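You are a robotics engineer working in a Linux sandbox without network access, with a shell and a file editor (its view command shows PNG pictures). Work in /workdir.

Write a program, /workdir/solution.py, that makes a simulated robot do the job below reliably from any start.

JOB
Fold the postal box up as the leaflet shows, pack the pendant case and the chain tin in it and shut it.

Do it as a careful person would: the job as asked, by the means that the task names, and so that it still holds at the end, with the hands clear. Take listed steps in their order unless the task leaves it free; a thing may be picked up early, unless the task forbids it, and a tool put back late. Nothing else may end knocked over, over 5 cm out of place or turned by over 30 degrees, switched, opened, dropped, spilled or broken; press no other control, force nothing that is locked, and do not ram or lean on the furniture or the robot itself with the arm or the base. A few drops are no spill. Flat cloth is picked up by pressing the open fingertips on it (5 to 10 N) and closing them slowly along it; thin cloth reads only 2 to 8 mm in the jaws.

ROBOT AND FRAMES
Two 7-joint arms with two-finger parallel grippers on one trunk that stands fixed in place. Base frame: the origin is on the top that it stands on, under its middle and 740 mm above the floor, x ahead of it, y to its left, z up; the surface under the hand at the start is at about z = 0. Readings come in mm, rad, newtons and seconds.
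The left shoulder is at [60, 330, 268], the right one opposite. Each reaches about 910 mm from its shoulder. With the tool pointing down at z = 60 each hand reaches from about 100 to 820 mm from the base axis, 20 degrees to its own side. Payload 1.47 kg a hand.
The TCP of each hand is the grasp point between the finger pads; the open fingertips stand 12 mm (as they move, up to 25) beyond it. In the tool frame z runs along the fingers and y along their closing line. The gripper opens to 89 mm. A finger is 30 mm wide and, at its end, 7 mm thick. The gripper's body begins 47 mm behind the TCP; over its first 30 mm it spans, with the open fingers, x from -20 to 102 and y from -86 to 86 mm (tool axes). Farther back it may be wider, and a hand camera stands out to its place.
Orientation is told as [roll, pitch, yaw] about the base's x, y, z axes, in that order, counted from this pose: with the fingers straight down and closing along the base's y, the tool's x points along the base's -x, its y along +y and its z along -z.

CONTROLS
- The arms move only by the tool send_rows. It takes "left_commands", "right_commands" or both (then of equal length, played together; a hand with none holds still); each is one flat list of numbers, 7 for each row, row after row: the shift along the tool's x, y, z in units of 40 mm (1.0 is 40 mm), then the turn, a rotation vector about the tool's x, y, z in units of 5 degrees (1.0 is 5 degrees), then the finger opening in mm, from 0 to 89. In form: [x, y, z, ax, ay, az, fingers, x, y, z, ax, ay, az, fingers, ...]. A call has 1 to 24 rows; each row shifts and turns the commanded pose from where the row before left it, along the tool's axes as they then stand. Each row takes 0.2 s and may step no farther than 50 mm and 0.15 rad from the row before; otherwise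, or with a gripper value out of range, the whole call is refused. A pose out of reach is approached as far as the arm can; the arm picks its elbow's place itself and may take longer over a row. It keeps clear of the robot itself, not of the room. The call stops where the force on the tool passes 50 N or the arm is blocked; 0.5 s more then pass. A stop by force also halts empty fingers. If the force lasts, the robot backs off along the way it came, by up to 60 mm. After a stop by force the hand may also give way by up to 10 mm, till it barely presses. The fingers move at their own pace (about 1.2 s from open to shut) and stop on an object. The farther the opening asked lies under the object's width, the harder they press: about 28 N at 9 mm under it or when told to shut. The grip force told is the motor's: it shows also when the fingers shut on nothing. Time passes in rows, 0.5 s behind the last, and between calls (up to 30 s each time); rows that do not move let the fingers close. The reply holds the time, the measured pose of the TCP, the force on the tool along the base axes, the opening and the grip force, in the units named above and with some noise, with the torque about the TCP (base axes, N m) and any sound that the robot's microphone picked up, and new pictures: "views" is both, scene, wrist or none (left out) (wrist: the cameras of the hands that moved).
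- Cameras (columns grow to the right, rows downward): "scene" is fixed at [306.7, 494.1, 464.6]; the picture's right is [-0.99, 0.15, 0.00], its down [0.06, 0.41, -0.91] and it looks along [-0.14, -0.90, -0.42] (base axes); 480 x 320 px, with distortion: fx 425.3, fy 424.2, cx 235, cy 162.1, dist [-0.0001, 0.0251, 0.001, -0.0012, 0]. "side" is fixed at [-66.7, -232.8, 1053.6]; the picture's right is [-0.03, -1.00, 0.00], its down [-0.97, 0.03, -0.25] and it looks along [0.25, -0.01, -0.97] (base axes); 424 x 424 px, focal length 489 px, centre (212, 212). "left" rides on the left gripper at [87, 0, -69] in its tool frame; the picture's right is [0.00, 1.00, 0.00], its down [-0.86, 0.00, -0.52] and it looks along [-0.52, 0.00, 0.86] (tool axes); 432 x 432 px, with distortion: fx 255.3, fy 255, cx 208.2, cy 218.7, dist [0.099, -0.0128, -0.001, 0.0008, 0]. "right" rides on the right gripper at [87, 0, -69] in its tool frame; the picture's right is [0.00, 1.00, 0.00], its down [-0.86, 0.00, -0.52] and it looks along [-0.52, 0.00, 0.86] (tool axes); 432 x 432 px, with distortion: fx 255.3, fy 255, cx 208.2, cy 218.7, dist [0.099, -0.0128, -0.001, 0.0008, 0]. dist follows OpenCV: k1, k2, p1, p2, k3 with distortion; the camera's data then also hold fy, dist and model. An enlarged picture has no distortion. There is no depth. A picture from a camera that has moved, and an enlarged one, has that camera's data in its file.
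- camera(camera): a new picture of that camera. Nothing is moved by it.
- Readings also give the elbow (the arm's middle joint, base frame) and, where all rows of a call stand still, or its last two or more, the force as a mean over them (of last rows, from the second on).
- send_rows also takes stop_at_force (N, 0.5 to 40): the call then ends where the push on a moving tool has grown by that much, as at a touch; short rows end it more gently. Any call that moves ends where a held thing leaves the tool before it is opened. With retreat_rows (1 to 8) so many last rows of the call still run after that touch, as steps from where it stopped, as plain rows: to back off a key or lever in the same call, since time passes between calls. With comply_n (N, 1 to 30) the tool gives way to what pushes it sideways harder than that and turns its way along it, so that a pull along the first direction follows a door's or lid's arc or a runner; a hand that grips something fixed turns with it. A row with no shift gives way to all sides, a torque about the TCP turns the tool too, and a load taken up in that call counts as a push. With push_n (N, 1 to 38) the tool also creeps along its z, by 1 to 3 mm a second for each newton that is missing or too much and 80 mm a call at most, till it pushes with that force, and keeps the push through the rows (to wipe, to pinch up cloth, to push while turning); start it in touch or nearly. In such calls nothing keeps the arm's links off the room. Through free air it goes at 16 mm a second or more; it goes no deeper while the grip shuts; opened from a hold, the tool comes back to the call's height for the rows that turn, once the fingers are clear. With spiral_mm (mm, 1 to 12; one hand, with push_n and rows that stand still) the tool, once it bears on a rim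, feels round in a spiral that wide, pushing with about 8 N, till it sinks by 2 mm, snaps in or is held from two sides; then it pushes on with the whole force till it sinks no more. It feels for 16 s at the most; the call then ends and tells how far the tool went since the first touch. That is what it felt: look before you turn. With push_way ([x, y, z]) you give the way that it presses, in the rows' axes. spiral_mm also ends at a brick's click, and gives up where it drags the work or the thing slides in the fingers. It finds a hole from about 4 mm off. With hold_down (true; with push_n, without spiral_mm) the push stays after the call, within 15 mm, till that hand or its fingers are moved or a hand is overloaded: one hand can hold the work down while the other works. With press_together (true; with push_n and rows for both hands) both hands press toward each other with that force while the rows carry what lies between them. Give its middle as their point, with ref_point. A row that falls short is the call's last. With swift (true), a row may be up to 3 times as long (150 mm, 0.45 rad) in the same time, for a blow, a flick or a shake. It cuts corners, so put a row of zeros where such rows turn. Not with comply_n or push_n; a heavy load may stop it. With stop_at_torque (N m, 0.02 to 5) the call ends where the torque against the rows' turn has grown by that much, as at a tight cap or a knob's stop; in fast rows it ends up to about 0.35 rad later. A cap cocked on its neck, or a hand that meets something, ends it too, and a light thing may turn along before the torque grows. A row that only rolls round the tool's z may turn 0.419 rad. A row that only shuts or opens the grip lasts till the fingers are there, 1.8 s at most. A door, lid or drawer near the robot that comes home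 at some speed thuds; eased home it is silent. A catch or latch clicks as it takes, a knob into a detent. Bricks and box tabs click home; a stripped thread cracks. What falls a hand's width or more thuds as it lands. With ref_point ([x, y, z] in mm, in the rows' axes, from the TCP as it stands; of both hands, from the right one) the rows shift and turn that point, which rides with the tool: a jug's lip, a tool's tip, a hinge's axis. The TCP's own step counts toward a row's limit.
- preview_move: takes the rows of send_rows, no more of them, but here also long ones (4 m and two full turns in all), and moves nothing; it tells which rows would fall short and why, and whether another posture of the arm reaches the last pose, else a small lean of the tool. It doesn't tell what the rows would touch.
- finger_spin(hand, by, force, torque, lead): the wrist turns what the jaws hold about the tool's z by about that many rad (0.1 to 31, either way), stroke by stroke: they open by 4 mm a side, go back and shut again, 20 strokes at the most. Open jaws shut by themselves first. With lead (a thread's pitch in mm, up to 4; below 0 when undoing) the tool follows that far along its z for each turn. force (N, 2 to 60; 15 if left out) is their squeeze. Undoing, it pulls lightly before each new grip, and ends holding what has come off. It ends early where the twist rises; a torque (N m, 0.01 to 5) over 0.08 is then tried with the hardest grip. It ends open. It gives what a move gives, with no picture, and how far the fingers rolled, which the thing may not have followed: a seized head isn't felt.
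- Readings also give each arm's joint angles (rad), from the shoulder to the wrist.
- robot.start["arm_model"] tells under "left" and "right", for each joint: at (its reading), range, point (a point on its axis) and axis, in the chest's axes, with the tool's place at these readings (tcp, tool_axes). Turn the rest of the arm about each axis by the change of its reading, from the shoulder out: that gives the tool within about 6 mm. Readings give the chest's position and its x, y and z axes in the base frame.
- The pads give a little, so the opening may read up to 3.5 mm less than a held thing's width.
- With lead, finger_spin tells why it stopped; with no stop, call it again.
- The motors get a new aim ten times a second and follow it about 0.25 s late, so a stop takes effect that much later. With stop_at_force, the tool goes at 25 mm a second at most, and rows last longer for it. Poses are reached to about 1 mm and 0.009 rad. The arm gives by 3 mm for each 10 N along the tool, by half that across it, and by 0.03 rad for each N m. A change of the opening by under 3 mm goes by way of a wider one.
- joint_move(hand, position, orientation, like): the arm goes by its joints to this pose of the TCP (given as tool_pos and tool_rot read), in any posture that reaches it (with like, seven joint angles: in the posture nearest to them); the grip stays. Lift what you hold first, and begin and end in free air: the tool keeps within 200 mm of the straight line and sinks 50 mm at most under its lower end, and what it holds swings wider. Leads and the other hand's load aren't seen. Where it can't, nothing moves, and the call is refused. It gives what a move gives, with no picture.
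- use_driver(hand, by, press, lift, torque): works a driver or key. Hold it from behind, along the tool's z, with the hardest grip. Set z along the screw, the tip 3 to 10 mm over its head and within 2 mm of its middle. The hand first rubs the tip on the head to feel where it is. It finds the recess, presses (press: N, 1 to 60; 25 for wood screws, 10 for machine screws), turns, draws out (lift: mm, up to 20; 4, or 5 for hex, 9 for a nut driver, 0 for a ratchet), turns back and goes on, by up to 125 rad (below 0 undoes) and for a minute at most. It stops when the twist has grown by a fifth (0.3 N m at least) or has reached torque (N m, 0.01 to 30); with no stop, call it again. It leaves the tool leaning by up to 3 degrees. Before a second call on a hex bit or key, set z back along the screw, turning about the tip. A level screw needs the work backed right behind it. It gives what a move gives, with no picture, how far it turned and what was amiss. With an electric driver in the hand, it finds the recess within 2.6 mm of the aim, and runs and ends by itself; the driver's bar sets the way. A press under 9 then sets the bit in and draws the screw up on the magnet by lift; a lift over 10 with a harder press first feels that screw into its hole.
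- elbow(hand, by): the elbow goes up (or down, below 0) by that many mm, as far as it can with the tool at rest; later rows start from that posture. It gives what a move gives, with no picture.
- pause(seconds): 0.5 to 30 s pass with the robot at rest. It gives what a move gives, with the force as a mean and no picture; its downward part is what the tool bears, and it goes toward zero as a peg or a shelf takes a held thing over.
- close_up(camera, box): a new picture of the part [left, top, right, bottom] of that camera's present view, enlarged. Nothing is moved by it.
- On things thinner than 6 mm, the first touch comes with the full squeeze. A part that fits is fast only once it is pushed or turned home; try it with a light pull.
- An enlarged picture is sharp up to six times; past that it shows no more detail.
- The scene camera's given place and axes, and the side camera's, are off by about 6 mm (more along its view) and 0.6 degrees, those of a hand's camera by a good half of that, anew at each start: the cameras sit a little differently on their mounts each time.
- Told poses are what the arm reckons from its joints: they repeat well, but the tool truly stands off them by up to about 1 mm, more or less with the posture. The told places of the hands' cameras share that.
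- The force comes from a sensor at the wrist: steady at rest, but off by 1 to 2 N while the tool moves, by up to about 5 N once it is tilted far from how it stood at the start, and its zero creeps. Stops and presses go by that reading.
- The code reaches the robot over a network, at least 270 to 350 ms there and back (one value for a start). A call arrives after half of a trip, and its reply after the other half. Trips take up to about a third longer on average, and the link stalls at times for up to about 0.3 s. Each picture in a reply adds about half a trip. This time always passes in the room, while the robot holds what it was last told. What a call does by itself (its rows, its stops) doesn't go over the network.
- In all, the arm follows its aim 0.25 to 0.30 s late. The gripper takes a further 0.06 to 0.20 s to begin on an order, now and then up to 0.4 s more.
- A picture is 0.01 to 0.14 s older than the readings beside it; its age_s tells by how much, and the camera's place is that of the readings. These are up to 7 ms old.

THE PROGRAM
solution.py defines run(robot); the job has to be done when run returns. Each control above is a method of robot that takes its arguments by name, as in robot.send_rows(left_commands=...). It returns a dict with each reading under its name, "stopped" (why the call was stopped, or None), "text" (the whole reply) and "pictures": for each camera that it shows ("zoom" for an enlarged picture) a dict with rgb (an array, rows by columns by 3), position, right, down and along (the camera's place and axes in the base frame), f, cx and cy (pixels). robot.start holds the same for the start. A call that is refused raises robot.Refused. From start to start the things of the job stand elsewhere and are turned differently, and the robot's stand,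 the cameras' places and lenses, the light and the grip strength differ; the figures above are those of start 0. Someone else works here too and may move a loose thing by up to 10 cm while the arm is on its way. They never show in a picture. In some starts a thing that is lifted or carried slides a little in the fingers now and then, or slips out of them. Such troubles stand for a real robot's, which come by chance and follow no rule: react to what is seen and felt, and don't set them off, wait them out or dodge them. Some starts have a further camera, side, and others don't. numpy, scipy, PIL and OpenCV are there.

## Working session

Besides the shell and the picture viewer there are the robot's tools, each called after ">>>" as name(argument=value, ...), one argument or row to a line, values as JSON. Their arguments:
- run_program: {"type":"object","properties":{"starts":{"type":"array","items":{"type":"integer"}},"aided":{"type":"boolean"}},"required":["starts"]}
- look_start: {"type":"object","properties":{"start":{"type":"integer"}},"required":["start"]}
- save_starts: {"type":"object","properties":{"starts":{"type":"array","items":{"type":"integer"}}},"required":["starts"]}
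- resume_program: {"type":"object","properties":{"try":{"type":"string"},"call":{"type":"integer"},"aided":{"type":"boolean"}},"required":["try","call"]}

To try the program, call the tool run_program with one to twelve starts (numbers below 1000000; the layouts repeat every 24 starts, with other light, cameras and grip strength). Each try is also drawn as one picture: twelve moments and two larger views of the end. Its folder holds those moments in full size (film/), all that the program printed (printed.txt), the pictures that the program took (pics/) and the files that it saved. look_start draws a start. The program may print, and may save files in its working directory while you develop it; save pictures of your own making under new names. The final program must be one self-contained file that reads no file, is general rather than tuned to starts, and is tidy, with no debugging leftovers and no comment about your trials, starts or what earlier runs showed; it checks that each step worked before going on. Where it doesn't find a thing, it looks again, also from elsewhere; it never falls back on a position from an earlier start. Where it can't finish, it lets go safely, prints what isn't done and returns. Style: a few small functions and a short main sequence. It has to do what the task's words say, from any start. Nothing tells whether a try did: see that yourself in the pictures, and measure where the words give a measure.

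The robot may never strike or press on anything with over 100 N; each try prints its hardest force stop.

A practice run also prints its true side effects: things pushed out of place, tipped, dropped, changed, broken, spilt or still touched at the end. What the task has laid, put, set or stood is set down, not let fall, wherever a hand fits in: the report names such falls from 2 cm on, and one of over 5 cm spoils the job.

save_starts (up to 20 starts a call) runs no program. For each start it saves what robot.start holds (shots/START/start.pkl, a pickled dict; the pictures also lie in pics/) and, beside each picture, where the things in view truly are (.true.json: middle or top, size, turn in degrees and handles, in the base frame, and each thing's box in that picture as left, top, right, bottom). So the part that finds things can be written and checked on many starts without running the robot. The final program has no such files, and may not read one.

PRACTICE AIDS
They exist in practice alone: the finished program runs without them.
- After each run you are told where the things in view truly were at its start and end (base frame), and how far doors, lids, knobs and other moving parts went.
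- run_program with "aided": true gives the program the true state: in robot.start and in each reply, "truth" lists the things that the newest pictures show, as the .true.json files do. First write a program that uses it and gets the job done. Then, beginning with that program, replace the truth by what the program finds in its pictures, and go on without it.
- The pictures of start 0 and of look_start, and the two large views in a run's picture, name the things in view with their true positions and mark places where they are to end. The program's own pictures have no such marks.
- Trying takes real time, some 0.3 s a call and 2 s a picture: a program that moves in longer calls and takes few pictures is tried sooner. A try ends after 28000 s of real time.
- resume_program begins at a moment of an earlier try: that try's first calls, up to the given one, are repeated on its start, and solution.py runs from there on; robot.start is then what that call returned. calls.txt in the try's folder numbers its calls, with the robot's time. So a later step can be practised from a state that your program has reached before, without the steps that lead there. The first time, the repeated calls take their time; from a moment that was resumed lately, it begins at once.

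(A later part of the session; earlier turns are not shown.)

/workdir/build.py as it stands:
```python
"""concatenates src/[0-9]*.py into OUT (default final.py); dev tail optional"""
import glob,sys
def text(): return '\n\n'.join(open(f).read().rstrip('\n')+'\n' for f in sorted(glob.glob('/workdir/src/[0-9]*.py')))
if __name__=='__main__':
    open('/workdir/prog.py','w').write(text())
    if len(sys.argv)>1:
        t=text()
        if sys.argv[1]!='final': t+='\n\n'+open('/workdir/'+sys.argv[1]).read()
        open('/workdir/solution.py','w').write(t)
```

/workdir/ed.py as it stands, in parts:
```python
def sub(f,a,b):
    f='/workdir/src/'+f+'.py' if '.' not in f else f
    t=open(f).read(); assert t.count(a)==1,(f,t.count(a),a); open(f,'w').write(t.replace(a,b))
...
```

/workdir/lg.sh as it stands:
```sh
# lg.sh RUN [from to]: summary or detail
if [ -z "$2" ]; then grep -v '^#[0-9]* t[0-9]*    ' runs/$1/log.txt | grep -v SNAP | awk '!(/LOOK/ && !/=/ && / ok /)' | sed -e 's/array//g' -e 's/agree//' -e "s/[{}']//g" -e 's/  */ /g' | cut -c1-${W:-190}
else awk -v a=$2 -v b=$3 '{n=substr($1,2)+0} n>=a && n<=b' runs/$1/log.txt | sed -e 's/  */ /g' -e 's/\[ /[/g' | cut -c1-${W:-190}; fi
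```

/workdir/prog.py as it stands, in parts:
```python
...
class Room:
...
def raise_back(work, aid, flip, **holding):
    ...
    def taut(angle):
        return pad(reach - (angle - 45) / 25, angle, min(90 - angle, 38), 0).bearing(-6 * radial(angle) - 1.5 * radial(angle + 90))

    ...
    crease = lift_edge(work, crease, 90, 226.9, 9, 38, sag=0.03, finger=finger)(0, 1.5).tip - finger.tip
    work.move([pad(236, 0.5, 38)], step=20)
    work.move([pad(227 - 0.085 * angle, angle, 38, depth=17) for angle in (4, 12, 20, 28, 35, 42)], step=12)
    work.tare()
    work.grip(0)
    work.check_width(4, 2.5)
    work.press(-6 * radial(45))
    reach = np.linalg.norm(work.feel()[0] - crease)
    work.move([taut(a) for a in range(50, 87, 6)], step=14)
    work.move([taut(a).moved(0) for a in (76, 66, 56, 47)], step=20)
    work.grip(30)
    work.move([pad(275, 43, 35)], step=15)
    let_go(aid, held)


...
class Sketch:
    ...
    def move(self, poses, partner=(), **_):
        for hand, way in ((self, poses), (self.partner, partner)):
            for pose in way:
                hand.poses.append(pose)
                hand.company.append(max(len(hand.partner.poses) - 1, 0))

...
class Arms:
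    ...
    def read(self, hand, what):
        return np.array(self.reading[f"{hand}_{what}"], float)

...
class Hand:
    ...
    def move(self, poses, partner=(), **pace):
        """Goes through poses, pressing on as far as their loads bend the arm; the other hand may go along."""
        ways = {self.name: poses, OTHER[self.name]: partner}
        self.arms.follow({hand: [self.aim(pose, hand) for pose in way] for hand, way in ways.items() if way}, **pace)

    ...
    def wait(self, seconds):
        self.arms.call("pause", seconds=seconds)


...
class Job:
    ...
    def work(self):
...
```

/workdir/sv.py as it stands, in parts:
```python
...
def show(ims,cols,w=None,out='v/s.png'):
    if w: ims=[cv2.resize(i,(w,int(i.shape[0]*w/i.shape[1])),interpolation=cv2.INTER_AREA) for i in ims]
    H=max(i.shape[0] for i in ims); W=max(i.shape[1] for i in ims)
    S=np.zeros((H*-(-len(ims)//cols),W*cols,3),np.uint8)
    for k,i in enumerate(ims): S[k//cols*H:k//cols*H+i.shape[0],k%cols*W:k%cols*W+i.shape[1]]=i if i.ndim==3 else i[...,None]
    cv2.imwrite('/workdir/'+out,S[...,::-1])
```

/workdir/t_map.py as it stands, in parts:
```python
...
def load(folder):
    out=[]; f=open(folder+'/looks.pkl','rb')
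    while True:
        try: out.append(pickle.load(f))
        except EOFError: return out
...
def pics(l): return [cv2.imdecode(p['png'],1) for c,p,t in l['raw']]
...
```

```bash
cd /workdir; cat src/8_route.py src/9_job.py; cat tail.py
```

```text
# ---------------------------------------------------------------- moves through free air

Sweep = namedtuple("Sweep", "seconds balls gaps")


def crowding(gaps):
    """What it costs, in seconds, to pass things at these gaps."""
    near, touching, blocked = (np.clip(limit - gaps, 0, None) for limit in (32, 6, min(-8, gaps[0])))
    return (near ** 2 / 300 + 2 * touching + 40 * blocked).sum()


class Airway:
    """The postures that one arm may stop at: its present one, its goal if any, and high ones round its column."""

    def __init__(self, room, box, hand, joints, grip, goal):
        self.room, self.box, self.hand, self.grip, self.sweeps = room, box, hand, grip, {}
        ends = [joints] + ([] if goal is None else [goal])
        tools = [link_frames(hand, end)[-1] for end in ends]
        raised = [solve(hand, Pose(tcp + axes[:, 2] * tip_length(0) + UP * height, axes)) for tcp, axes in tools for height in (60, 130)]
        around = [solve(hand, Pose(SHOULDER[hand] * [1, 1, 0] + 265 * heading(a) + UP * 250, tool(a)))[0] for a in range(-90, 91, 30)]
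        self.postures = ends + [posture for posture, spare in raised if spare > 0]
        self.postures += [np.r_[posture[:6], end[6]] for posture in around for end in ends]

    def sweep(self, start, end):
        """The time that a move between two postures takes, the room that it sweeps, and its gaps to the room."""
        if (start, end) not in self.sweeps:
            a, b = self.postures[start], self.postures[end]
            joints = np.linspace(a, b, int(np.max(abs(b - a) * [16, 16, 10, 12, 6, 6, 4])) + 1 + (start != end))
            balls, tcp = body(self.hand, joints, self.grip), link_frames(self.hand, joints)[-1][0]
            gaps = np.minimum(self.room.arm_gap(self.hand, balls), gaps_between(balls, self.box).min(axis=(1, 2)))
            direct = np.linalg.norm(tcp - np.linspace(tcp[0], tcp[-1], len(tcp)), axis=1).max() < 140
            direct &= tcp[:, 2].min() > tcp[[0, -1], 2].min() - 25
            self.sweeps[start, end] = Sweep(self.seconds(start, end) if direct else np.inf, balls, gaps)
        return self.sweeps[start, end]

    def seconds(self, start, end):
        return (start != end) * (1.5 + abs(self.postures[end] - self.postures[start]).max())

    def gaps_to(self, start, end, balls):
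        return gaps_between(self.sweep(start, end).balls, balls).min(axis=(1, 2))

    def out_of_the_way(self, bodies):
        """The numbers of the high postures that keep clear of all these bodies."""
        high = np.array([k for k in range(len(self.postures)) if self.sweep(k, k).balls[0][..., 2].min() > 200])
        gaps = np.array([min([self.sweep(k, k).gaps[0] + 25] + [self.gaps_to(k, k, balls)[0] for balls in bodies]) for k in high])
        return high[gaps >= min(45, gaps.max())]


def route(airways, accepted):
    """Moves (hand, number of a posture), one arm at a time, till each arm is in one of its accepted postures."""

    def ahead(state):
        return sum(min(airways[hand].seconds(at, end) for end in accepted[hand]) for hand, at in zip(HANDS, state))

    def toll(hand, start, end, other_at):
        own, other = airways[hand].sweep(start, end), airways[OTHER[hand]].sweep(other_at, other_at)
        return own.seconds + crowding(np.minimum(own.gaps, airways[hand].gaps_to(start, end, other.balls)))

    queue, settled = [(0.0, 0.0, (0, 0), (), None)], set()
    while queue:
        _, cost, state, moves, untried = heapq.heappop(queue)
        if state in settled:
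            continue
        if untried:
            cost += toll(*untried)
            heapq.heappush(queue, (cost + ahead(state), cost, state, moves, ()))
        elif ahead(state) == 0:
            return moves, cost
        else:
            settled.add(state)
            for k, hand in enumerate(HANDS):
                for end in set(range(len(airways[hand].postures))) - {state[k]}:
                    after = state[:k] + (end,) + state[k + 1:]
                    hope = cost + airways[hand].seconds(state[k], end) + ahead(after)
                    heapq.heappush(queue, (hope, cost, after, moves + ((hand, end),), (hand, state[k], end, state[1 - k])))


def travel(arms, room, box, tracks):
    """Brings each hand to the first pose of its track, and a hand without one out of the other's way."""
    airways, accepted = {}, {}
    for hand in HANDS:
        if hand in tracks and hand != arms.carrier and tracks[hand][0].grip < arms.aims[hand].grip - 3:
            arms.grip(hand, tracks[hand][0].grip)
        goal = solve(hand, tracks[hand][0])[0] if hand in tracks else None
        airways[hand] = Airway(room, (box, np.zeros(len(box))), hand, arms.read(hand, "joint angles"), arms.pose(hand).grip, goal)
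        accepted[hand] = [1]
    for hand in set(HANDS) - set(tracks):
        busy = [body(OTHER[hand], solve(OTHER[hand], pose)[0], pose.grip) for pose in tracks.get(OTHER[hand], ())]
        accepted[hand] = airways[hand].out_of_the_way(busy)
    moves, cost = route(airways, accepted)
    if cost > 400:
        raise Upset("there is no free way for the arms")
    for hand, number in moves:
        joints = airways[hand].postures[number]
        goal = (tracks[hand][0].tcp, tracks[hand][0].axes) if hand in tracks and number == 1 else link_frames(hand, joints)[-1]
        arms.swing(hand, *goal, joints)
# ---------------------------------------------------------------- keeping track

class Sight:
    """What is known of the room, the box and the things, and the looks that keep it true."""

    def __init__(self, arms):
        self.arms, self.tracker = arms, Tracker()
        self.room, self.place, self.angles, self.board, self.things = None, None, {}, None, {}
        self.colours, self.locked = {}, set()

    def pictures(self):
        return [(hand, self.arms.robot.camera(camera=hand)["pictures"][hand]) for hand in HANDS]

    def views(self, pictures=None):
        return [View(hand, picture, self.colours[hand], self.tracker.mount(hand)) for hand, picture in pictures or self.pictures()]

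    def survey(self):
        """Maps the table from high postures; these are safe before anything is known."""
        order = sorted(HANDS, key=lambda hand: self.arms.pose(hand).tip[1] * np.sign(SHOULDER[hand][1]))
        pictures = []
        for lookouts in ((230, -90), (230, 0), (230, 90)), ((150, 45), (300, -45)):
            for (y, camera), hand in product(lookouts, order):
                pose = Pose(np.array([310, y * np.sign(SHOULDER[hand][1]), 318]), tool(camera * np.sign(SHOULDER[hand][1])), 89)
                self.arms.swing(hand, pose.tcp, pose.axes, solve(hand, pose)[0])
                pictures += self.pictures() if hand == order[-1] else []
            self.colours = {hand: table_colour([picture for camera, picture in pictures if camera == hand]) for hand in HANDS}
            views = self.views(pictures)
            guess = search_box(views, {}, range(-180, 180, 5))
            if guess is not None and self.recognise(views, [guess]):
                self.board = search_board(views)
                self.room = Room(views, footprint(shape({})[0], self.place), self.board)
                self.spot_things(views)
                return
        raise Failure("the flat box is not to be seen")

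    def obstacle(self):
        return to_base(self.place, box_points(self.angles))

    def peer(self, spot, camera):
        """Views from high above a spot, with the camera near the given heading if there is room for that."""
        offsets = np.array(list(product((0, -70, 70), (0, -70, 70), range(-180, 180, 30))), float)
        places, pose = offsets + [spot[0], spot[1], camera], Pose(UP * 240, tool(0), 80)
        liking = -np.linalg.norm(offsets * [1, 1, 0.6], axis=1) / 10
        scores = np.array([np.minimum(track_slack(self.room, hand, [pose], places, 0), 30) * 2 + liking for hand in HANDS])
        k, best = np.unravel_index(scores.argmax(), scores.shape)
        if scores.max() > 0:
            travel(self.arms, self.room, self.obstacle(), {HANDS[k]: [pose.seen_from(places[best])]})
            self.arms.grip(HANDS[k], pose.grip)
        return self.views()

    def recognise(self, views, guesses, unsure=None):
        """Fits the box to the views, starting from the best guess; tells whether they bear the fit out."""
        angles = {**self.angles, **(unsure or {})}
        place = max(guesses, key=lambda guess: np.subtract(*agreement(views, self.tracker.fit(views, guess, angles, reaches=(16, 8))[0], angles))) \
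            if len(guesses) > 1 else guesses[0]
        if unsure:
            place = self.tracker.fit(views, place, angles, list(unsure), reaches=(16, 8, 4))[0]
            for names in [list(unsure)[:2], *zip(unsure), *zip(unsure)]:
                angles = gauge(views, place, angles, names)
        loose = [name for name, angle in angles.items() if angle and name not in self.locked]
        place, angles, doubt = self.tracker.fit(views, place, angles, loose)
        good, bad = agreement(views, place, angles)
        if doubt > 4 or good < max(15, 2.5 * bad):
            return False
        self.place, self.angles, _ = self.tracker.fit(views, place, angles, loose, reaches=(3,), learn=True)
        return True

    def lacking(self, proof):
        return [name for name, least in proof.items() if self.angles[name] < least]

    def follow_box(self, guesses=None, unsure=None, proof=None):
        """Finds the box where it is expected, or else by looks from several sides.
        That a fold falls short of its proof is believed only after two such looks."""
        guesses, before = guesses or [self.place], self.angles
        if self.recognise(self.views(), guesses, unsure) and not self.lacking(proof or {}):
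            return
        views, (x, y, yaw) = [], guesses[-1]
        for k, (dx, dy, camera) in enumerate(((0, 0, 0), (0, 0, 90), (0, 0, -90), (0, 150, 45), (0, -150, -45))):
            views += self.peer((x + dx, y + dy), camera)
            self.angles = before
            found = search_box(views, {**before, **(unsure or {})}, yaw + np.arange(-60, 61, 5))
            if self.recognise(views, guesses + ([] if found is None else [found]), unsure) and (k or not self.lacking(proof or {})):
                return
        raise Failure("the box is not to be seen")

    def spot_things(self, views, things=THINGS):
        """Notes the things that these views show, and returns the last one's place."""
        allowed = (self.room.support > 0) & (fixture_gap(GRID) > 5)
        for thing in things:
            place = search_thing(views, thing, allowed)
            if place is not None:
                self.things[thing.name] = place
        return place

    def find_thing(self, thing):
        """Looks for a thing where it last was, round there, on the board and all over the table."""
        known = [place[:2] for place in (self.things.pop(thing.name, None), self.board, self.place) if place is not None]
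        spots = known + [known[0] + 110 * heading(a)[:2] for a in (0, 90, 180, 270)] + list(product((180, 380), (-550, -200, 200, 550)))
        for k, spot in enumerate(spots):
            if self.spot_things(self.peer(spot, 70 * k), [thing]) is not None:
                return
        raise Failure(f"the {thing.name} is not to be seen")

    def floor_under(self, place):
        on_board = self.board is not None and footprint([BOARD], self.board)[cells(place)]
        return BOARD[0, 2] if on_board else CARD * footprint(shape(self.angles)[0], self.place)[cells(place)]


# ---------------------------------------------------------------- the job

Destination = namedtuple("Destination", "cost roads goal leeway")


class Moved(Upset):
    """Something is no longer where it was."""


class Short(Upset):
    """A fold has not come far enough."""


class Job:
    """Works through the stages, and moves the box whenever the next step has no room."""

    def __init__(self, robot):
        self.arms = Arms(robot)
        self.sight = Sight(self.arms)
        self.stages = [list(stage) for stage in STAGES]
        self.barred, self.moves = set(), 0

    def approach(self, plan, hand, place):
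        """Brings the hands to where a plan begins, given the place of its frame."""
        tracks = {h: [pose.seen_from(place) for pose in [first] + track] for h, first, track in zip((hand, OTHER[hand]), plan.firsts, plan.tracks)}
        travel(self.arms, self.sight.room, self.sight.obstacle(), tracks)

    def approach_box(self, plan, hand):
        before = self.sight.place
        self.approach(plan, hand, before)
        self.sight.follow_box()
        if np.linalg.norm((self.sight.place - before) * [1, 1, 3]) > 15:
            raise Moved("the box has been moved")
        if self.far_from(plan, hand):
            self.approach(plan, hand, self.sight.place)

    def far_from(self, plan, hand):
        return any(np.linalg.norm(hand_at(first.seen_from(self.sight.place))[0][-5:] - hand_at(self.arms.pose(h))[0][-5:], axis=1).max() > 35
                   for h, first in zip((hand, OTHER[hand]), plan.firsts))

    def act(self, act, option, hand, place):
        act(Hand(self.arms, hand, place), Hand(self.arms, OTHER[hand], place), **option)

    def picks(self, thing):
        """For each hand and lean with which a thing can be picked up, the best plan for that."""
        sight = self.sight
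        place, ways = sight.things[thing.name], {}
        others = [(30.0, footprint([other.outline], sight.things[other.name])) for other in THINGS if other is not thing and other.name in sight.things]
        room = sight.room.with_loose(*others, *((panel[:, 2].max(), footprint([panel], sight.place)) for panel in shape(sight.angles)[0] if panel[:, 2].max() > 9))
        options = varied([dict(width=thing.width, floor=sight.floor_under(place))], lean=(0, -15, 12, -28, 20, 26), camera=range(0, 360, 90 if len(thing.yaws) > 1 else 30))
        for plan, hand in product((draft(pick_up, option) for option in options), HANDS):
            slack = min(track_slack(room, hand, plan.tracks[0], place[None], 0)[0], 30)
            if slack > ways.get((hand, plan.option["lean"]), (3,))[0]:
                ways[hand, plan.option["lean"]] = slack, plan
        best = max([slack for slack, _ in ways.values()], default=0)
        return {key: plan for key, (slack, plan) in ways.items() if slack >= min(best, 12)}

    def unusable(self):
        """The ways of doing steps that have failed here, or whose grasp cannot pick their thing up."""
        barred = set(self.barred)
        for step in (step for stage in self.stages for step in stage if step.thing and step.name in self.sight.things):
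            picks = self.picks(step.thing)
            barred |= {(step.name, repr(option), hand) for option, hand in product(step.options, HANDS) if (hand, option["lean"]) not in picks}
        return barred

    def fetch(self, thing, hand, lean):
        """Picks a thing up, and notes how to put it back."""
        sight = self.sight
        plan, before = self.picks(thing)[hand, lean], sight.things[thing.name]
        self.approach(plan, hand, before)
        self.arms.grip(hand, plan.firsts[0].grip)
        seen = sight.spot_things([view for view in sight.views() if view.camera == hand], [thing]) is not None
        if not seen:
            sight.find_thing(thing)
        place = sight.things[thing.name]
        place[2] = before[2] + (place[2] - before[2] + 45) % 90 - 45
        if np.linalg.norm(place - before) > 20:
            raise Moved(f"the {thing.name} has been moved")
        if not seen:
            self.approach(plan, hand, place)
        self.put_back = partial(self.lay_back, plan, hand, place)
        self.act(pick_up, plan.option, hand, place)

    def lay_back(self, plan, hand, place):
        self.approach(plan, hand, place)
        self.act(partial(set_down, spot=(0, 0)), plan.option, hand, place)

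    def do(self, step, plan, hand):
        sight = self.sight
        if step.thing:
            self.fetch(step.thing, hand, plan.option["lean"])
        self.approach_box(plan, hand)
        self.unsure = step.result
        self.act(step.act, plan.option, hand, sight.place)
        sight.follow_box(unsure=step.result, proof=step.proof)
        self.unsure = {}
        for name in sight.lacking(step.proof):
            raise Short(f"the {name} is not folded far enough")
        sight.angles.update(step.locks)
        sight.locked.update(step.locks)
        sight.things.pop(step.name, None)
        self.stages[0].remove(step)

    def shift(self, handle, places):
        """Moves the box through these places by one handle."""
        sight = self.sight
        places = np.array(places[:9] if handle.act is drag else places)

        def option():
            offsets = (places - sight.place) @ turn(UP, sight.place[2])
            return dict(pose=handle.pose, places=offsets * [1, 1, handle.act is not drag])

        self.approach_box(draft(handle.act, option()), handle.hand)
        start = sight.place
        self.act(handle.act, option(), handle.hand, start)
        sight.follow_box([start + (places[-1] - start) * part for part in ((1,) if handle.act is slide else (0.4, 0.6, 1, 0.8))])
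        if np.linalg.norm(sight.place - start) < np.linalg.norm(places[-1] - start) / 5 - 2:
            raise Upset("the box does not follow")

    def destination(self, start, slack):
        """The best place for the coming steps, with more than this slack, that the box can be slid to, or None."""
        sight, barred, roads = self.sight, self.unusable() - self.barred, {}
        for least, toll in (14, 0), (9, 200), (6, 400), (3, 600):
            if least <= slack + 1:
                break
            leeway = 8 if least > 8 else 3
            roads[leeway] = roads.get(leeway) or Roads(sight.room, start, sight.angles, leeway)
            goal = best_place(sight.room, roads[leeway], self.stages, sight.angles, least, barred)
            if goal is not None:
                return Destination(roads[leeway].cost[goal] + toll, roads[leeway], goal, leeway)
        return None

    def turn_blank(self, cost, slack):
        """Turns the flat blank if that gives a cheaper way on than this; tells whether it did."""
        best = None
        for angle, sense in product((8, 15, 22, 30, 37, 45, 60), (1, -1)):
            toll = 300 + 5 * angle
            way = toll + 300 < cost and turning(self.sight.room, self.sight.place, angle * sense)
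            after = way and self.destination(way[1][-1], slack)
            if after and toll + after.cost < cost:
                best, cost = way, toll + after.cost
        if best:
            self.shift(*best)
        return best is not None

    def make_room(self, slack):
        """Moves the box toward where the coming steps have more slack; tells whether there is such a place."""
        sight = self.sight
        found = self.destination(sight.place, slack)
        if not any(sight.angles.values()) and self.turn_blank(found.cost if found else np.inf, slack):
            return True
        if found is None:
            return False
        _, roads, goal, leeway = found
        target, self.barred = roads.places[goal], set()
        for _ in range(14):
            self.shift(*roads.legs(goal)[0])
            if roads.apart(sight.place, target) < 9:
                break
            roads = Roads(sight.room, sight.place, sight.angles, leeway)
            goal = np.argmin(np.where(np.isfinite(roads.cost), roads.apart(roads.places, target), np.inf))
            if roads.cost[goal] == 0:
                break
        return True

    def advance(self):
        """Does one step of the present stage, or else moves the box."""
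        sight = self.sight
        for step in self.stages[0]:
            if step.thing and step.name not in sight.things:
                sight.find_thing(step.thing)
        barred = self.unusable() if self.stages[0][0].thing else self.barred
        ways = [(step, *step_slack(sight.room, step, sight.angles, sight.place[None], 3, 25, barred)) for step in self.stages[0]]
        step, (slack,), (way,) = max(ways, key=lambda way: way[1][0])
        if slack < 8 and self.moves < 6 and sight.angles.get("lid", 0) < 45:
            self.moves += 1
            if self.make_room(slack):
                return
        if slack < 3:
            raise Failure(f"there is no room for the {step.name}")
        try:
            self.do(step, *way)
        except (Moved, Short):
            raise
        except Upset:
            self.barred.add((step.name, repr(way[0].option), way[1]))
            raise
        self.moves = 0

    def recover(self):
        """Gets the hands free after an upset, and looks at what has come of it."""
        self.arms.stand_clear()
        if self.arms.carrier and self.arms.pose(self.arms.carrier).grip > 30:
            self.put_back()
        self.arms.carrier = None
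        self.sight.follow_box(unsure=self.unsure)
        self.unsure = {}

    def work(self):
        self.unsure, upsets, shaken = {}, 0, False
        self.sight.survey()
        while self.stages:
            try:
                if shaken:
                    self.recover()
                shaken = False
                self.advance()
            except Upset as upset:
                print(f"anew: {upset}")
                upsets, shaken = upsets + 1, True
                if upsets > 14:
                    raise Failure("too much has gone wrong") from upset
            self.stages = [stage for stage in self.stages if stage]

    def finish(self):
        """Sets down what is held and takes the hands away."""
        try:
            self.arms.stand_clear()
            if self.arms.carrier:
                self.put_back()
            if self.sight.room:
                travel(self.arms, self.sight.room, self.sight.obstacle(), {})
        except Upset as upset:
            print(f"the hands stay where they are: {upset}")


def run(robot):
    job = Job(robot)
    try:
        job.work()
    except (Failure, Upset) as failure:
        print(f"giving up, {failure}; not done:", ", ".join(step.name for stage in job.stages for step in stage))
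    job.finish()
# ======== development tail ========
import pickle,os,sys,glob,time,traceback,zlib
np.set_printoptions(precision=1,suppress=True,linewidth=200)
class Spy:
    def __init__(s,robot):
        s._r=robot; s.Refused=robot.Refused; s.start=robot.start; s.n=0; s.t=robot.start.get('t',0); s.truth={}; s.f=open('log.txt','w'); s.looks=open('looks.pkl','wb'); s.aided='truth' in robot.start; s.job=None; s.shots=[]
    def say(s,*a): print(f'#{s.n} t{s.t:.0f}',*a,file=s.f,flush=True)
    def __getattr__(s,name):
        def call(**kw):
            s.n+=1
            try: r=getattr(s._r,name)(**kw)
            except s._r.Refused as e: s.say('REFUSED',name,str(e)[:200]); raise
            s.t=r.get('t',s.t)
            if name=='camera':
                for t in r.get('truth',[]): s.truth[t['name'].replace('postal box ','')]=t
                return r
            s.truth={}; o=[]
            pl=s.job.sight.place if s.job.sight.place is not None else np.zeros(3); B=turn(UP,pl[2])
            for h in HANDS:
                if h+'_commands' in kw or kw.get('hand')==h or np.linalg.norm(r[h+'_force'])>6:
                    R=Rotation.from_euler('xyz',r[h+'_tool_rot']).as_matrix()@TOOL_DOWN; g=r[h+'_opening']
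                    e=np.linalg.norm(np.array(r[h+'_tool_pos'])-s.job.arms.aims[h].tcp)
                    o.append(f"{h[0]} {(r[h+'_tool_pos']+R[:,2]*tip_length(g)-pl*[1,1,0])@B} F{r[h+'_force']@B} g{g} e{e:.0f}"+(f" q3={r[h+'_joint angles'][2]:.1f}" if abs(r[h+'_joint angles'][2])>.25 else ''))
            s.say('  ',name[:2],*o,('STOP '+r['stopped'][:110]) if r['stopped'] else '',('HEARD '+str(r['heard'])) if r.get('heard') else '')
            if name=='send_rows' and s.aided and s.__dict__.get('acting') in TRACE:
                T={}
                for c in ('scene','left','right'):
                    for t in s._r.camera(camera=c).get('truth',[]): T[t['name'].replace('postal box ','')]=t
                A=true_state(T)[1]; s.say('      TR',*[f'{short(k)}={A[k]:.0f}' for k in TRACE[s.acting] if k in A])
            return r
        return call
def true_state(T):
    A={('flap' if k=='lid flap' else k.replace('lid wing','wing')):t['now'] for k,t in T.items() if 'now' in t}
    K={'postal box':(0,0),'left side':(-86.5,0),'right side':(86.5,0),'back wall':(0,71.6),'front wall':(0,-71.6)}
    if abs(A.get('back wall',9))<3: K['lid']=(0,122.6)
    a=np.array([K[n] for n in K if n in T]); w=np.array([T[n].get('pivot',T[n].get('centre'))[:2] for n in K if n in T])
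    if len(a)<3: return (np.r_[T['postal box']['centre'][:2],T['postal box']['yaw']] if 'postal box' in T else np.full(3,np.nan)),A
    a0,w0=a-a.mean(0),w-w.mean(0); y=np.degrees(np.arctan2((a0[:,0]*w0[:,1]-a0[:,1]*w0[:,0]).sum(),(a0*w0).sum()))
    return np.r_[w.mean(0)-turn(UP,y)[:2,:2]@a.mean(0),y],A
def short(k): return ''.join(w[0] for w in k.split()) if ' ' in k else k
def wrap(cls,name):
    def deco(f):
        old=getattr(cls,name); setattr(cls,name,lambda s,*a,**k:f(old,s,*a,**k))
    return deco
@wrap(View,'__init__')
def _(old,s,camera,picture,table,mount):
    old(s,camera,picture,table,mount); s.raw=(camera,{**{k:v for k,v in picture.items() if k!='rgb'},'png':cv2.imencode('.png',picture['rgb'])[1]},table)
@wrap(Sight,'recognise')
def _(old,s,views,guesses,unsure=None):
    r=s.arms.robot; before=(dict(s.angles),s.tracker.mounts.copy(),s.tracker.certainty.copy()); ok=old(s,views,guesses,unsure)
    if r.aided and unsure: r.camera(camera='scene')
    tp,A=true_state(r.truth); e=(s.place-tp) if ok else np.full(3,np.nan); e[2]=(e[2]+180)%360-180
    pickle.dump(dict(n=r.n,raw=[v.raw for v in views],guesses=guesses,unsure=unsure,before=before,ok=ok,place=s.place,angles=s.angles,true=(tp,A),T=r.truth),r.looks); r.looks.flush()
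    r.say('LOOK',len(views),'ok' if ok else 'FAIL',s.place,'err',e@turn(UP,tp[2]) if r.aided else '','agree',*(agreement(views,s.place,s.angles) if ok else ()),
          ' '.join(f"{short(k)}={s.angles.get(k,0):.0f}/{A.get(k,np.nan):.0f}" for k in PANELS if unsure and (k in unsure or abs(A.get(k,s.angles.get(k,0))-s.angles.get(k,0))>10)))
    return ok
@wrap(Sight,'spot_things')
def _(old,s,views,things=THINGS):
    r=s.arms.robot; p=old(s,views,things)
    pickle.dump(dict(n=r.n,raw=[v.raw for v in views],things=[t.name for t in things],T=r.truth,found=p),r.looks); r.looks.flush()
    r.say('SPOT',*[(t.name,s.things.get(t.name),r.truth.get(t.name,{}).get('centre'),r.truth.get(t.name,{}).get('yaw')) for t in things],'last',p); return p
@wrap(Job,'act')
def _(old,s,act,option,hand,place):
    s.arms.robot.say('ACT',getattr(act,'func',act).__name__,{k:v for k,v in getattr(act,'keywords',{}).items()},hand,{k:(v[-1] if k=='places' else v.tip if k=='pose' else v) for k,v in option.items()})
    s.arms.robot.acting=getattr(act,'func',act).__name__
    try: old(s,act,option,hand,place)
    finally: s.arms.robot.acting=None
@wrap(Job,'advance')
def _(old,s):
    r=s.arms.robot; g=s.sight; r.say('SNAP',[x.name for x in s.stages[0]])
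    if s.stages[0][0].name in STOP_AT: raise Failure('dev stop')
    if not os.path.exists('room.pkl'): pickle.dump(g.room.__dict__,open('room.pkl','wb'))
    pickle.dump(dict(sight={k:v for k,v in g.__dict__.items() if k not in('arms','tracker','room')},tracker=g.tracker.__dict__,stages=[[x.name for x in st] for st in s.stages],
                     aims={h:tuple(a) for h,a in s.arms.aims.items()},reading={k:v for k,v in s.arms.reading.items() if k!='pictures'}),open(f'snap{r.n}.pkl','wb'))
    try: old(s)
    except (Upset,Failure) as e:
        r.say('!!',type(e).__name__,e); r.ups=r.__dict__.get('ups',0)+(not isinstance(e,Moved))
        if r.ups>=MAX_UPSETS: raise Failure('dev limit')
        raise
@wrap(Job,'__init__')
def _(old,s,robot): old(s,robot); robot.job=s
@wrap(Sight,'survey')
def _(old,s):
    r=s.arms.robot
    if r.start.get('t',1)==0: return old(s)
    folder,n=open('/workdir/resume.txt').read().split(); folder=glob.glob(f'/workdir/runs/{folder}*')[0]
    d=pickle.load(open(f'{folder}/snap{n}.pkl','rb')); s.__dict__.update(d['sight']); s.tracker.__dict__.update(d['tracker']); r.n=int(n)
    s.room=Room.__new__(Room); s.room.__dict__.update(pickle.load(open(f'{folder}/room.pkl','rb')))
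    s.arms.aims={h:Aim(*a) for h,a in d['aims'].items()}; s.arms.reading=d['reading']
    by={x.name:x for st in STAGES for x in st}; left={k for st in d['stages'] for k in st}; r.job.stages=[z for z in ([x for x in st if x.name in left] for st in STAGES) if z]
MAX_UPSETS=2
TRACE={'shut_lid':('back wall','lid','flap')}
STOP_AT=()
_run=run
def run(robot):
    spy=Spy(robot)
    try: _run(spy)
    except Exception: spy.say(traceback.format_exc()); print('CRASH')
    if spy.aided:
        for c in spy.start['pictures'] if 0 else ('scene','left','right'): spy.camera(camera=c)
        spy.say('END',*true_state(spy.truth))
```

```bash
cd /workdir; cat ed.py; cat > e1.py <<'EOF'
from ed import *
sub('5_steps','''    work.move([taut(a) for a in range(50, 87, 6)], step=14)
''','''    work.move([taut(a) for a in range(50, 87, 6)], step=14)
    work.wait(3)
''')
EOF
python3 e1.py; sed -i 's/^MAX_UPSETS=.*/MAX_UPSETS=5/; s/^TRACE=.*/TRACE={}/' tail.py; python3 build.py; python3 build.py tail.py; cat o2.txt
```

```text
def sub(f,a,b):
    f='/workdir/src/'+f+'.py' if '.' not in f else f
    t=open(f).read(); assert t.count(a)==1,(f,t.count(a),a); open(f,'w').write(t.replace(a,b))
def between(f,a,b,new):
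    f='/workdir/src/'+f+'.py' if '.' not in f else f
    t=open(f).read(); assert t.count(a)==1,(f,t.count(a),a); i=t.index(a); j=t.index(b,i+1) if b else len(t); open(f,'w').write(t[:i]+new+t[j:])
```

```bash
cd /workdir; cat t_map.py; cat sv.py; ls runs | tail -30; ./lg.sh 044_start8 | cut -c1-200 | tail -40
```

```text
import pickle,sys,glob
from prog import *
from sv import show
def load(folder):
    out=[]; f=open(folder+'/looks.pkl','rb')
    while True:
        try: out.append(pickle.load(f))
        except EOFError: return out
def views_of(l,mounts=np.zeros(12)):
    return [View(c,{**p,'rgb':cv2.imdecode(p['png'],1)},t,mounts.reshape(2,6)[HANDS.index(c)]) for c,p,t in l['raw']]
def pics(l): return [cv2.imdecode(p['png'],1) for c,p,t in l['raw']]
def room_of(folder):
    r=Room.__new__(Room); r.__dict__.update(pickle.load(open(folder+'/room.pkl','rb'))); return r
def room_pic(r):
    im=np.zeros(GRID.shape[:2]+(3,),np.uint8); im[r.support>0]=(40,140,60); im[r.fixed[0][1]<0]=(230,200,0); im[r.fixed[1][1]<0]=(220,40,40); im[r.loose[0][1]<0]=(160,110,50); im[fixture_gap(GRID)<0]=255
    for x in range(-400,760,100): im[int((x+400)/4),::4]=128
    for y in range(-900,900,100): im[::4,int((y+900)/4)]=128
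    return np.ascontiguousarray(im[::-1,::-1])
if __name__=='__main__':
    folder=glob.glob('runs/'+sys.argv[1])[0]; L=load(folder)
    show(pics(L[0])+[room_pic(room_of(folder))],4,330)
import pickle,glob,numpy as np,cv2
def survey(s):
    f=sorted(glob.glob(f'/workdir/runs/*_start{s}/survey.pkl'))[-1]
    return pickle.load(open(f,'rb'))
def pics(log): return [(k,p,r) for r in log for k,p in r['pictures'].items()]
def show(ims,cols,w=None,out='v/s.png'):
    if w: ims=[cv2.resize(i,(w,int(i.shape[0]*w/i.shape[1])),interpolation=cv2.INTER_AREA) for i in ims]
    H=max(i.shape[0] for i in ims); W=max(i.shape[1] for i in ims)
    S=np.zeros((H*-(-len(ims)//cols),W*cols,3),np.uint8)
    for k,i in enumerate(ims): S[k//cols*H:k//cols*H+i.shape[0],k%cols*W:k%cols*W+i.shape[1]]=i if i.ndim==3 else i[...,None]
    cv2.imwrite('/workdir/'+out,S[...,::-1])
037_start11
037_start13
037_start15
037_start2
037_start3
037_start4
037_start5
037_start6
037_start8
037_start9
038_start13
038_start15
038_start16
038_start18
038_start2
038_start22
038_start23
038_start4
038_start5
038_start8
039_start12
039_start20
039_start21
039_start26
039_start45
040_start8
041_start8
042_start8
043_start8
044_start8
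#249 t507 ACT slide left pose: ([-86.5, 0. , 30. ]), places: ([ 54.9, -38.2, 13.9])
#263 t528 ACT raise_back right lean: 32, toward: 0, distance: 62, camera: 0, flip: 180
#288 t571 LOOK 2 ok [236.9 405.4 197.4] err [-0.6 -0.4 -0. ] 202 6 bw=31/30 lid=9/10
#294 t582 ACT fold_wing side: 1 right lean: 22, toward: 45, distance: 128, camera: 45
#314 t623 LOOK 2 ok [236.8 399.7 198.5] err [1.1 4.9 1.1] 72 14 rw=10/96
#320 t630 LOOK 2 ok [235.7 403.6 197.7] err [1. 1. 0.2] 165 8 rw=100/96
#325 t647 ACT slide left pose: ([-86.5, 0. , 30. ]), places: ([-53.3, 19.6, 338.2])
#337 t667 ACT slide left pose: ([ 0. , -68.2, 28. ]), places: ([-100.4, -28.5, 322.2])
#352 t692 ACT fold_wing side: -1 right lean: 25, toward: -85, distance: 128, camera: 0
#371 t732 LOOK 2 ok [399.2 423. 857.1] err [-0.6 -0.2 -0.1] 103 5 lw=96/96
#376 t745 LOOK 2 FAIL [399.2 423. 857.1] err [nan nan nan] 
#382 t757 LOOK 2 FAIL [399.2 423. 857.1] err [nan nan nan] 
#390 t774 ACT fold_flap right lean: 20, toward: 0, distance: 100, camera: 0
#407 t804 LOOK 2 FAIL [399.8 424.1 857. ] err [nan nan nan] flap=0/44
#414 t816 LOOK 2 ok [398.7 423.1 857.1] err [-0.1 -0. -0. ] 70 3 flap=45/44
#421 t828 SPOT (chain tin, ([ 196., -144., 0.]), [200.0, -145.0, 18.0], -64.0) last None
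#425 t832 SPOT (chain tin, ([ 200., -144., 0.]), [200.0, -145.0, 18.0], -64.0) last [ 200. -144. 0.]
#427 t836 ACT pick_up left width: 49, floor: np.float64(9.0), lean: 12, camera: 0
#438 t852 ACT set_down spot: (-38, 2), floor: 3.0 left width: 49, lean: 12, camera: -30
#451 t870 SPOT (pendant case, ([ 284., -104., 24.]), [284.0, -104.0, 19.0], -64.0) last [ 284. -104. 24.]
#451 t870 ACT pick_up left width: 54, floor: np.float64(9.0), lean: 0, camera: 0
#461 t886 ACT set_down spot: (38, 2), floor: 3.0 left width: 54, lean: 0, camera: 0
#472 t906 ACT slide left pose: ([ 0. , -68.2, 28. ]), places: ([73.4, 97.2, 52.8])
#486 t931 ACT shut_lid right flip: 180
#509 t1001 LOOK 2 ok [279.3 409. 909.1] err [-1.1 -0.4 -0.5] 254 0 bw=88/88 lid=89/93 flap=88/87
#513 t1008 ACT press_lid left lean: 0, along: 0, camera: -90
#520 t1017 LOOK 2 ok [279.3 409.2 909.5] err [-1.4 -0.6 -0.2] 82 0 lid=92/93
#524 t1020 END [ 278. 408.4 -170.3] wall top: 89.5, lid: 92.9, flap: 86.8, inner wall: 89.7, front wall: 89.4, left wing: 94.9, left side: 89.9, right wing: 95.2, right side: 89.9, back wall
```

```bash
cd /workdir; cat > t_in.py <<'EOF'
from t_map import *
ims=[]
for folder in ['044_start8','038_start13','038_start16','038_start22','038_start5','039_start21']:
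    L=load('runs/'+folder)
    log=open(f'runs/{folder}/log.txt').read().split('\n')
    ns=[int(l.split()[0][1:]) for l in log if 'ACT set_down' in l and 'spot: ' not in l and "'spot'" in l]
    for n in ns[-2:]:
        l=[l for l in L if l['n']>n and 'ok' in l][0]
        line=[x for x in log if x.startswith(f'#{n} ') and 'ACT' in x][0]
        h=0 if ' left ' in line else 1
        ims.append(pics(l)[h])
show(ims,4,400)
EOF
python3 t_in.py; cat o2.txt
```

```text
(no output)
```

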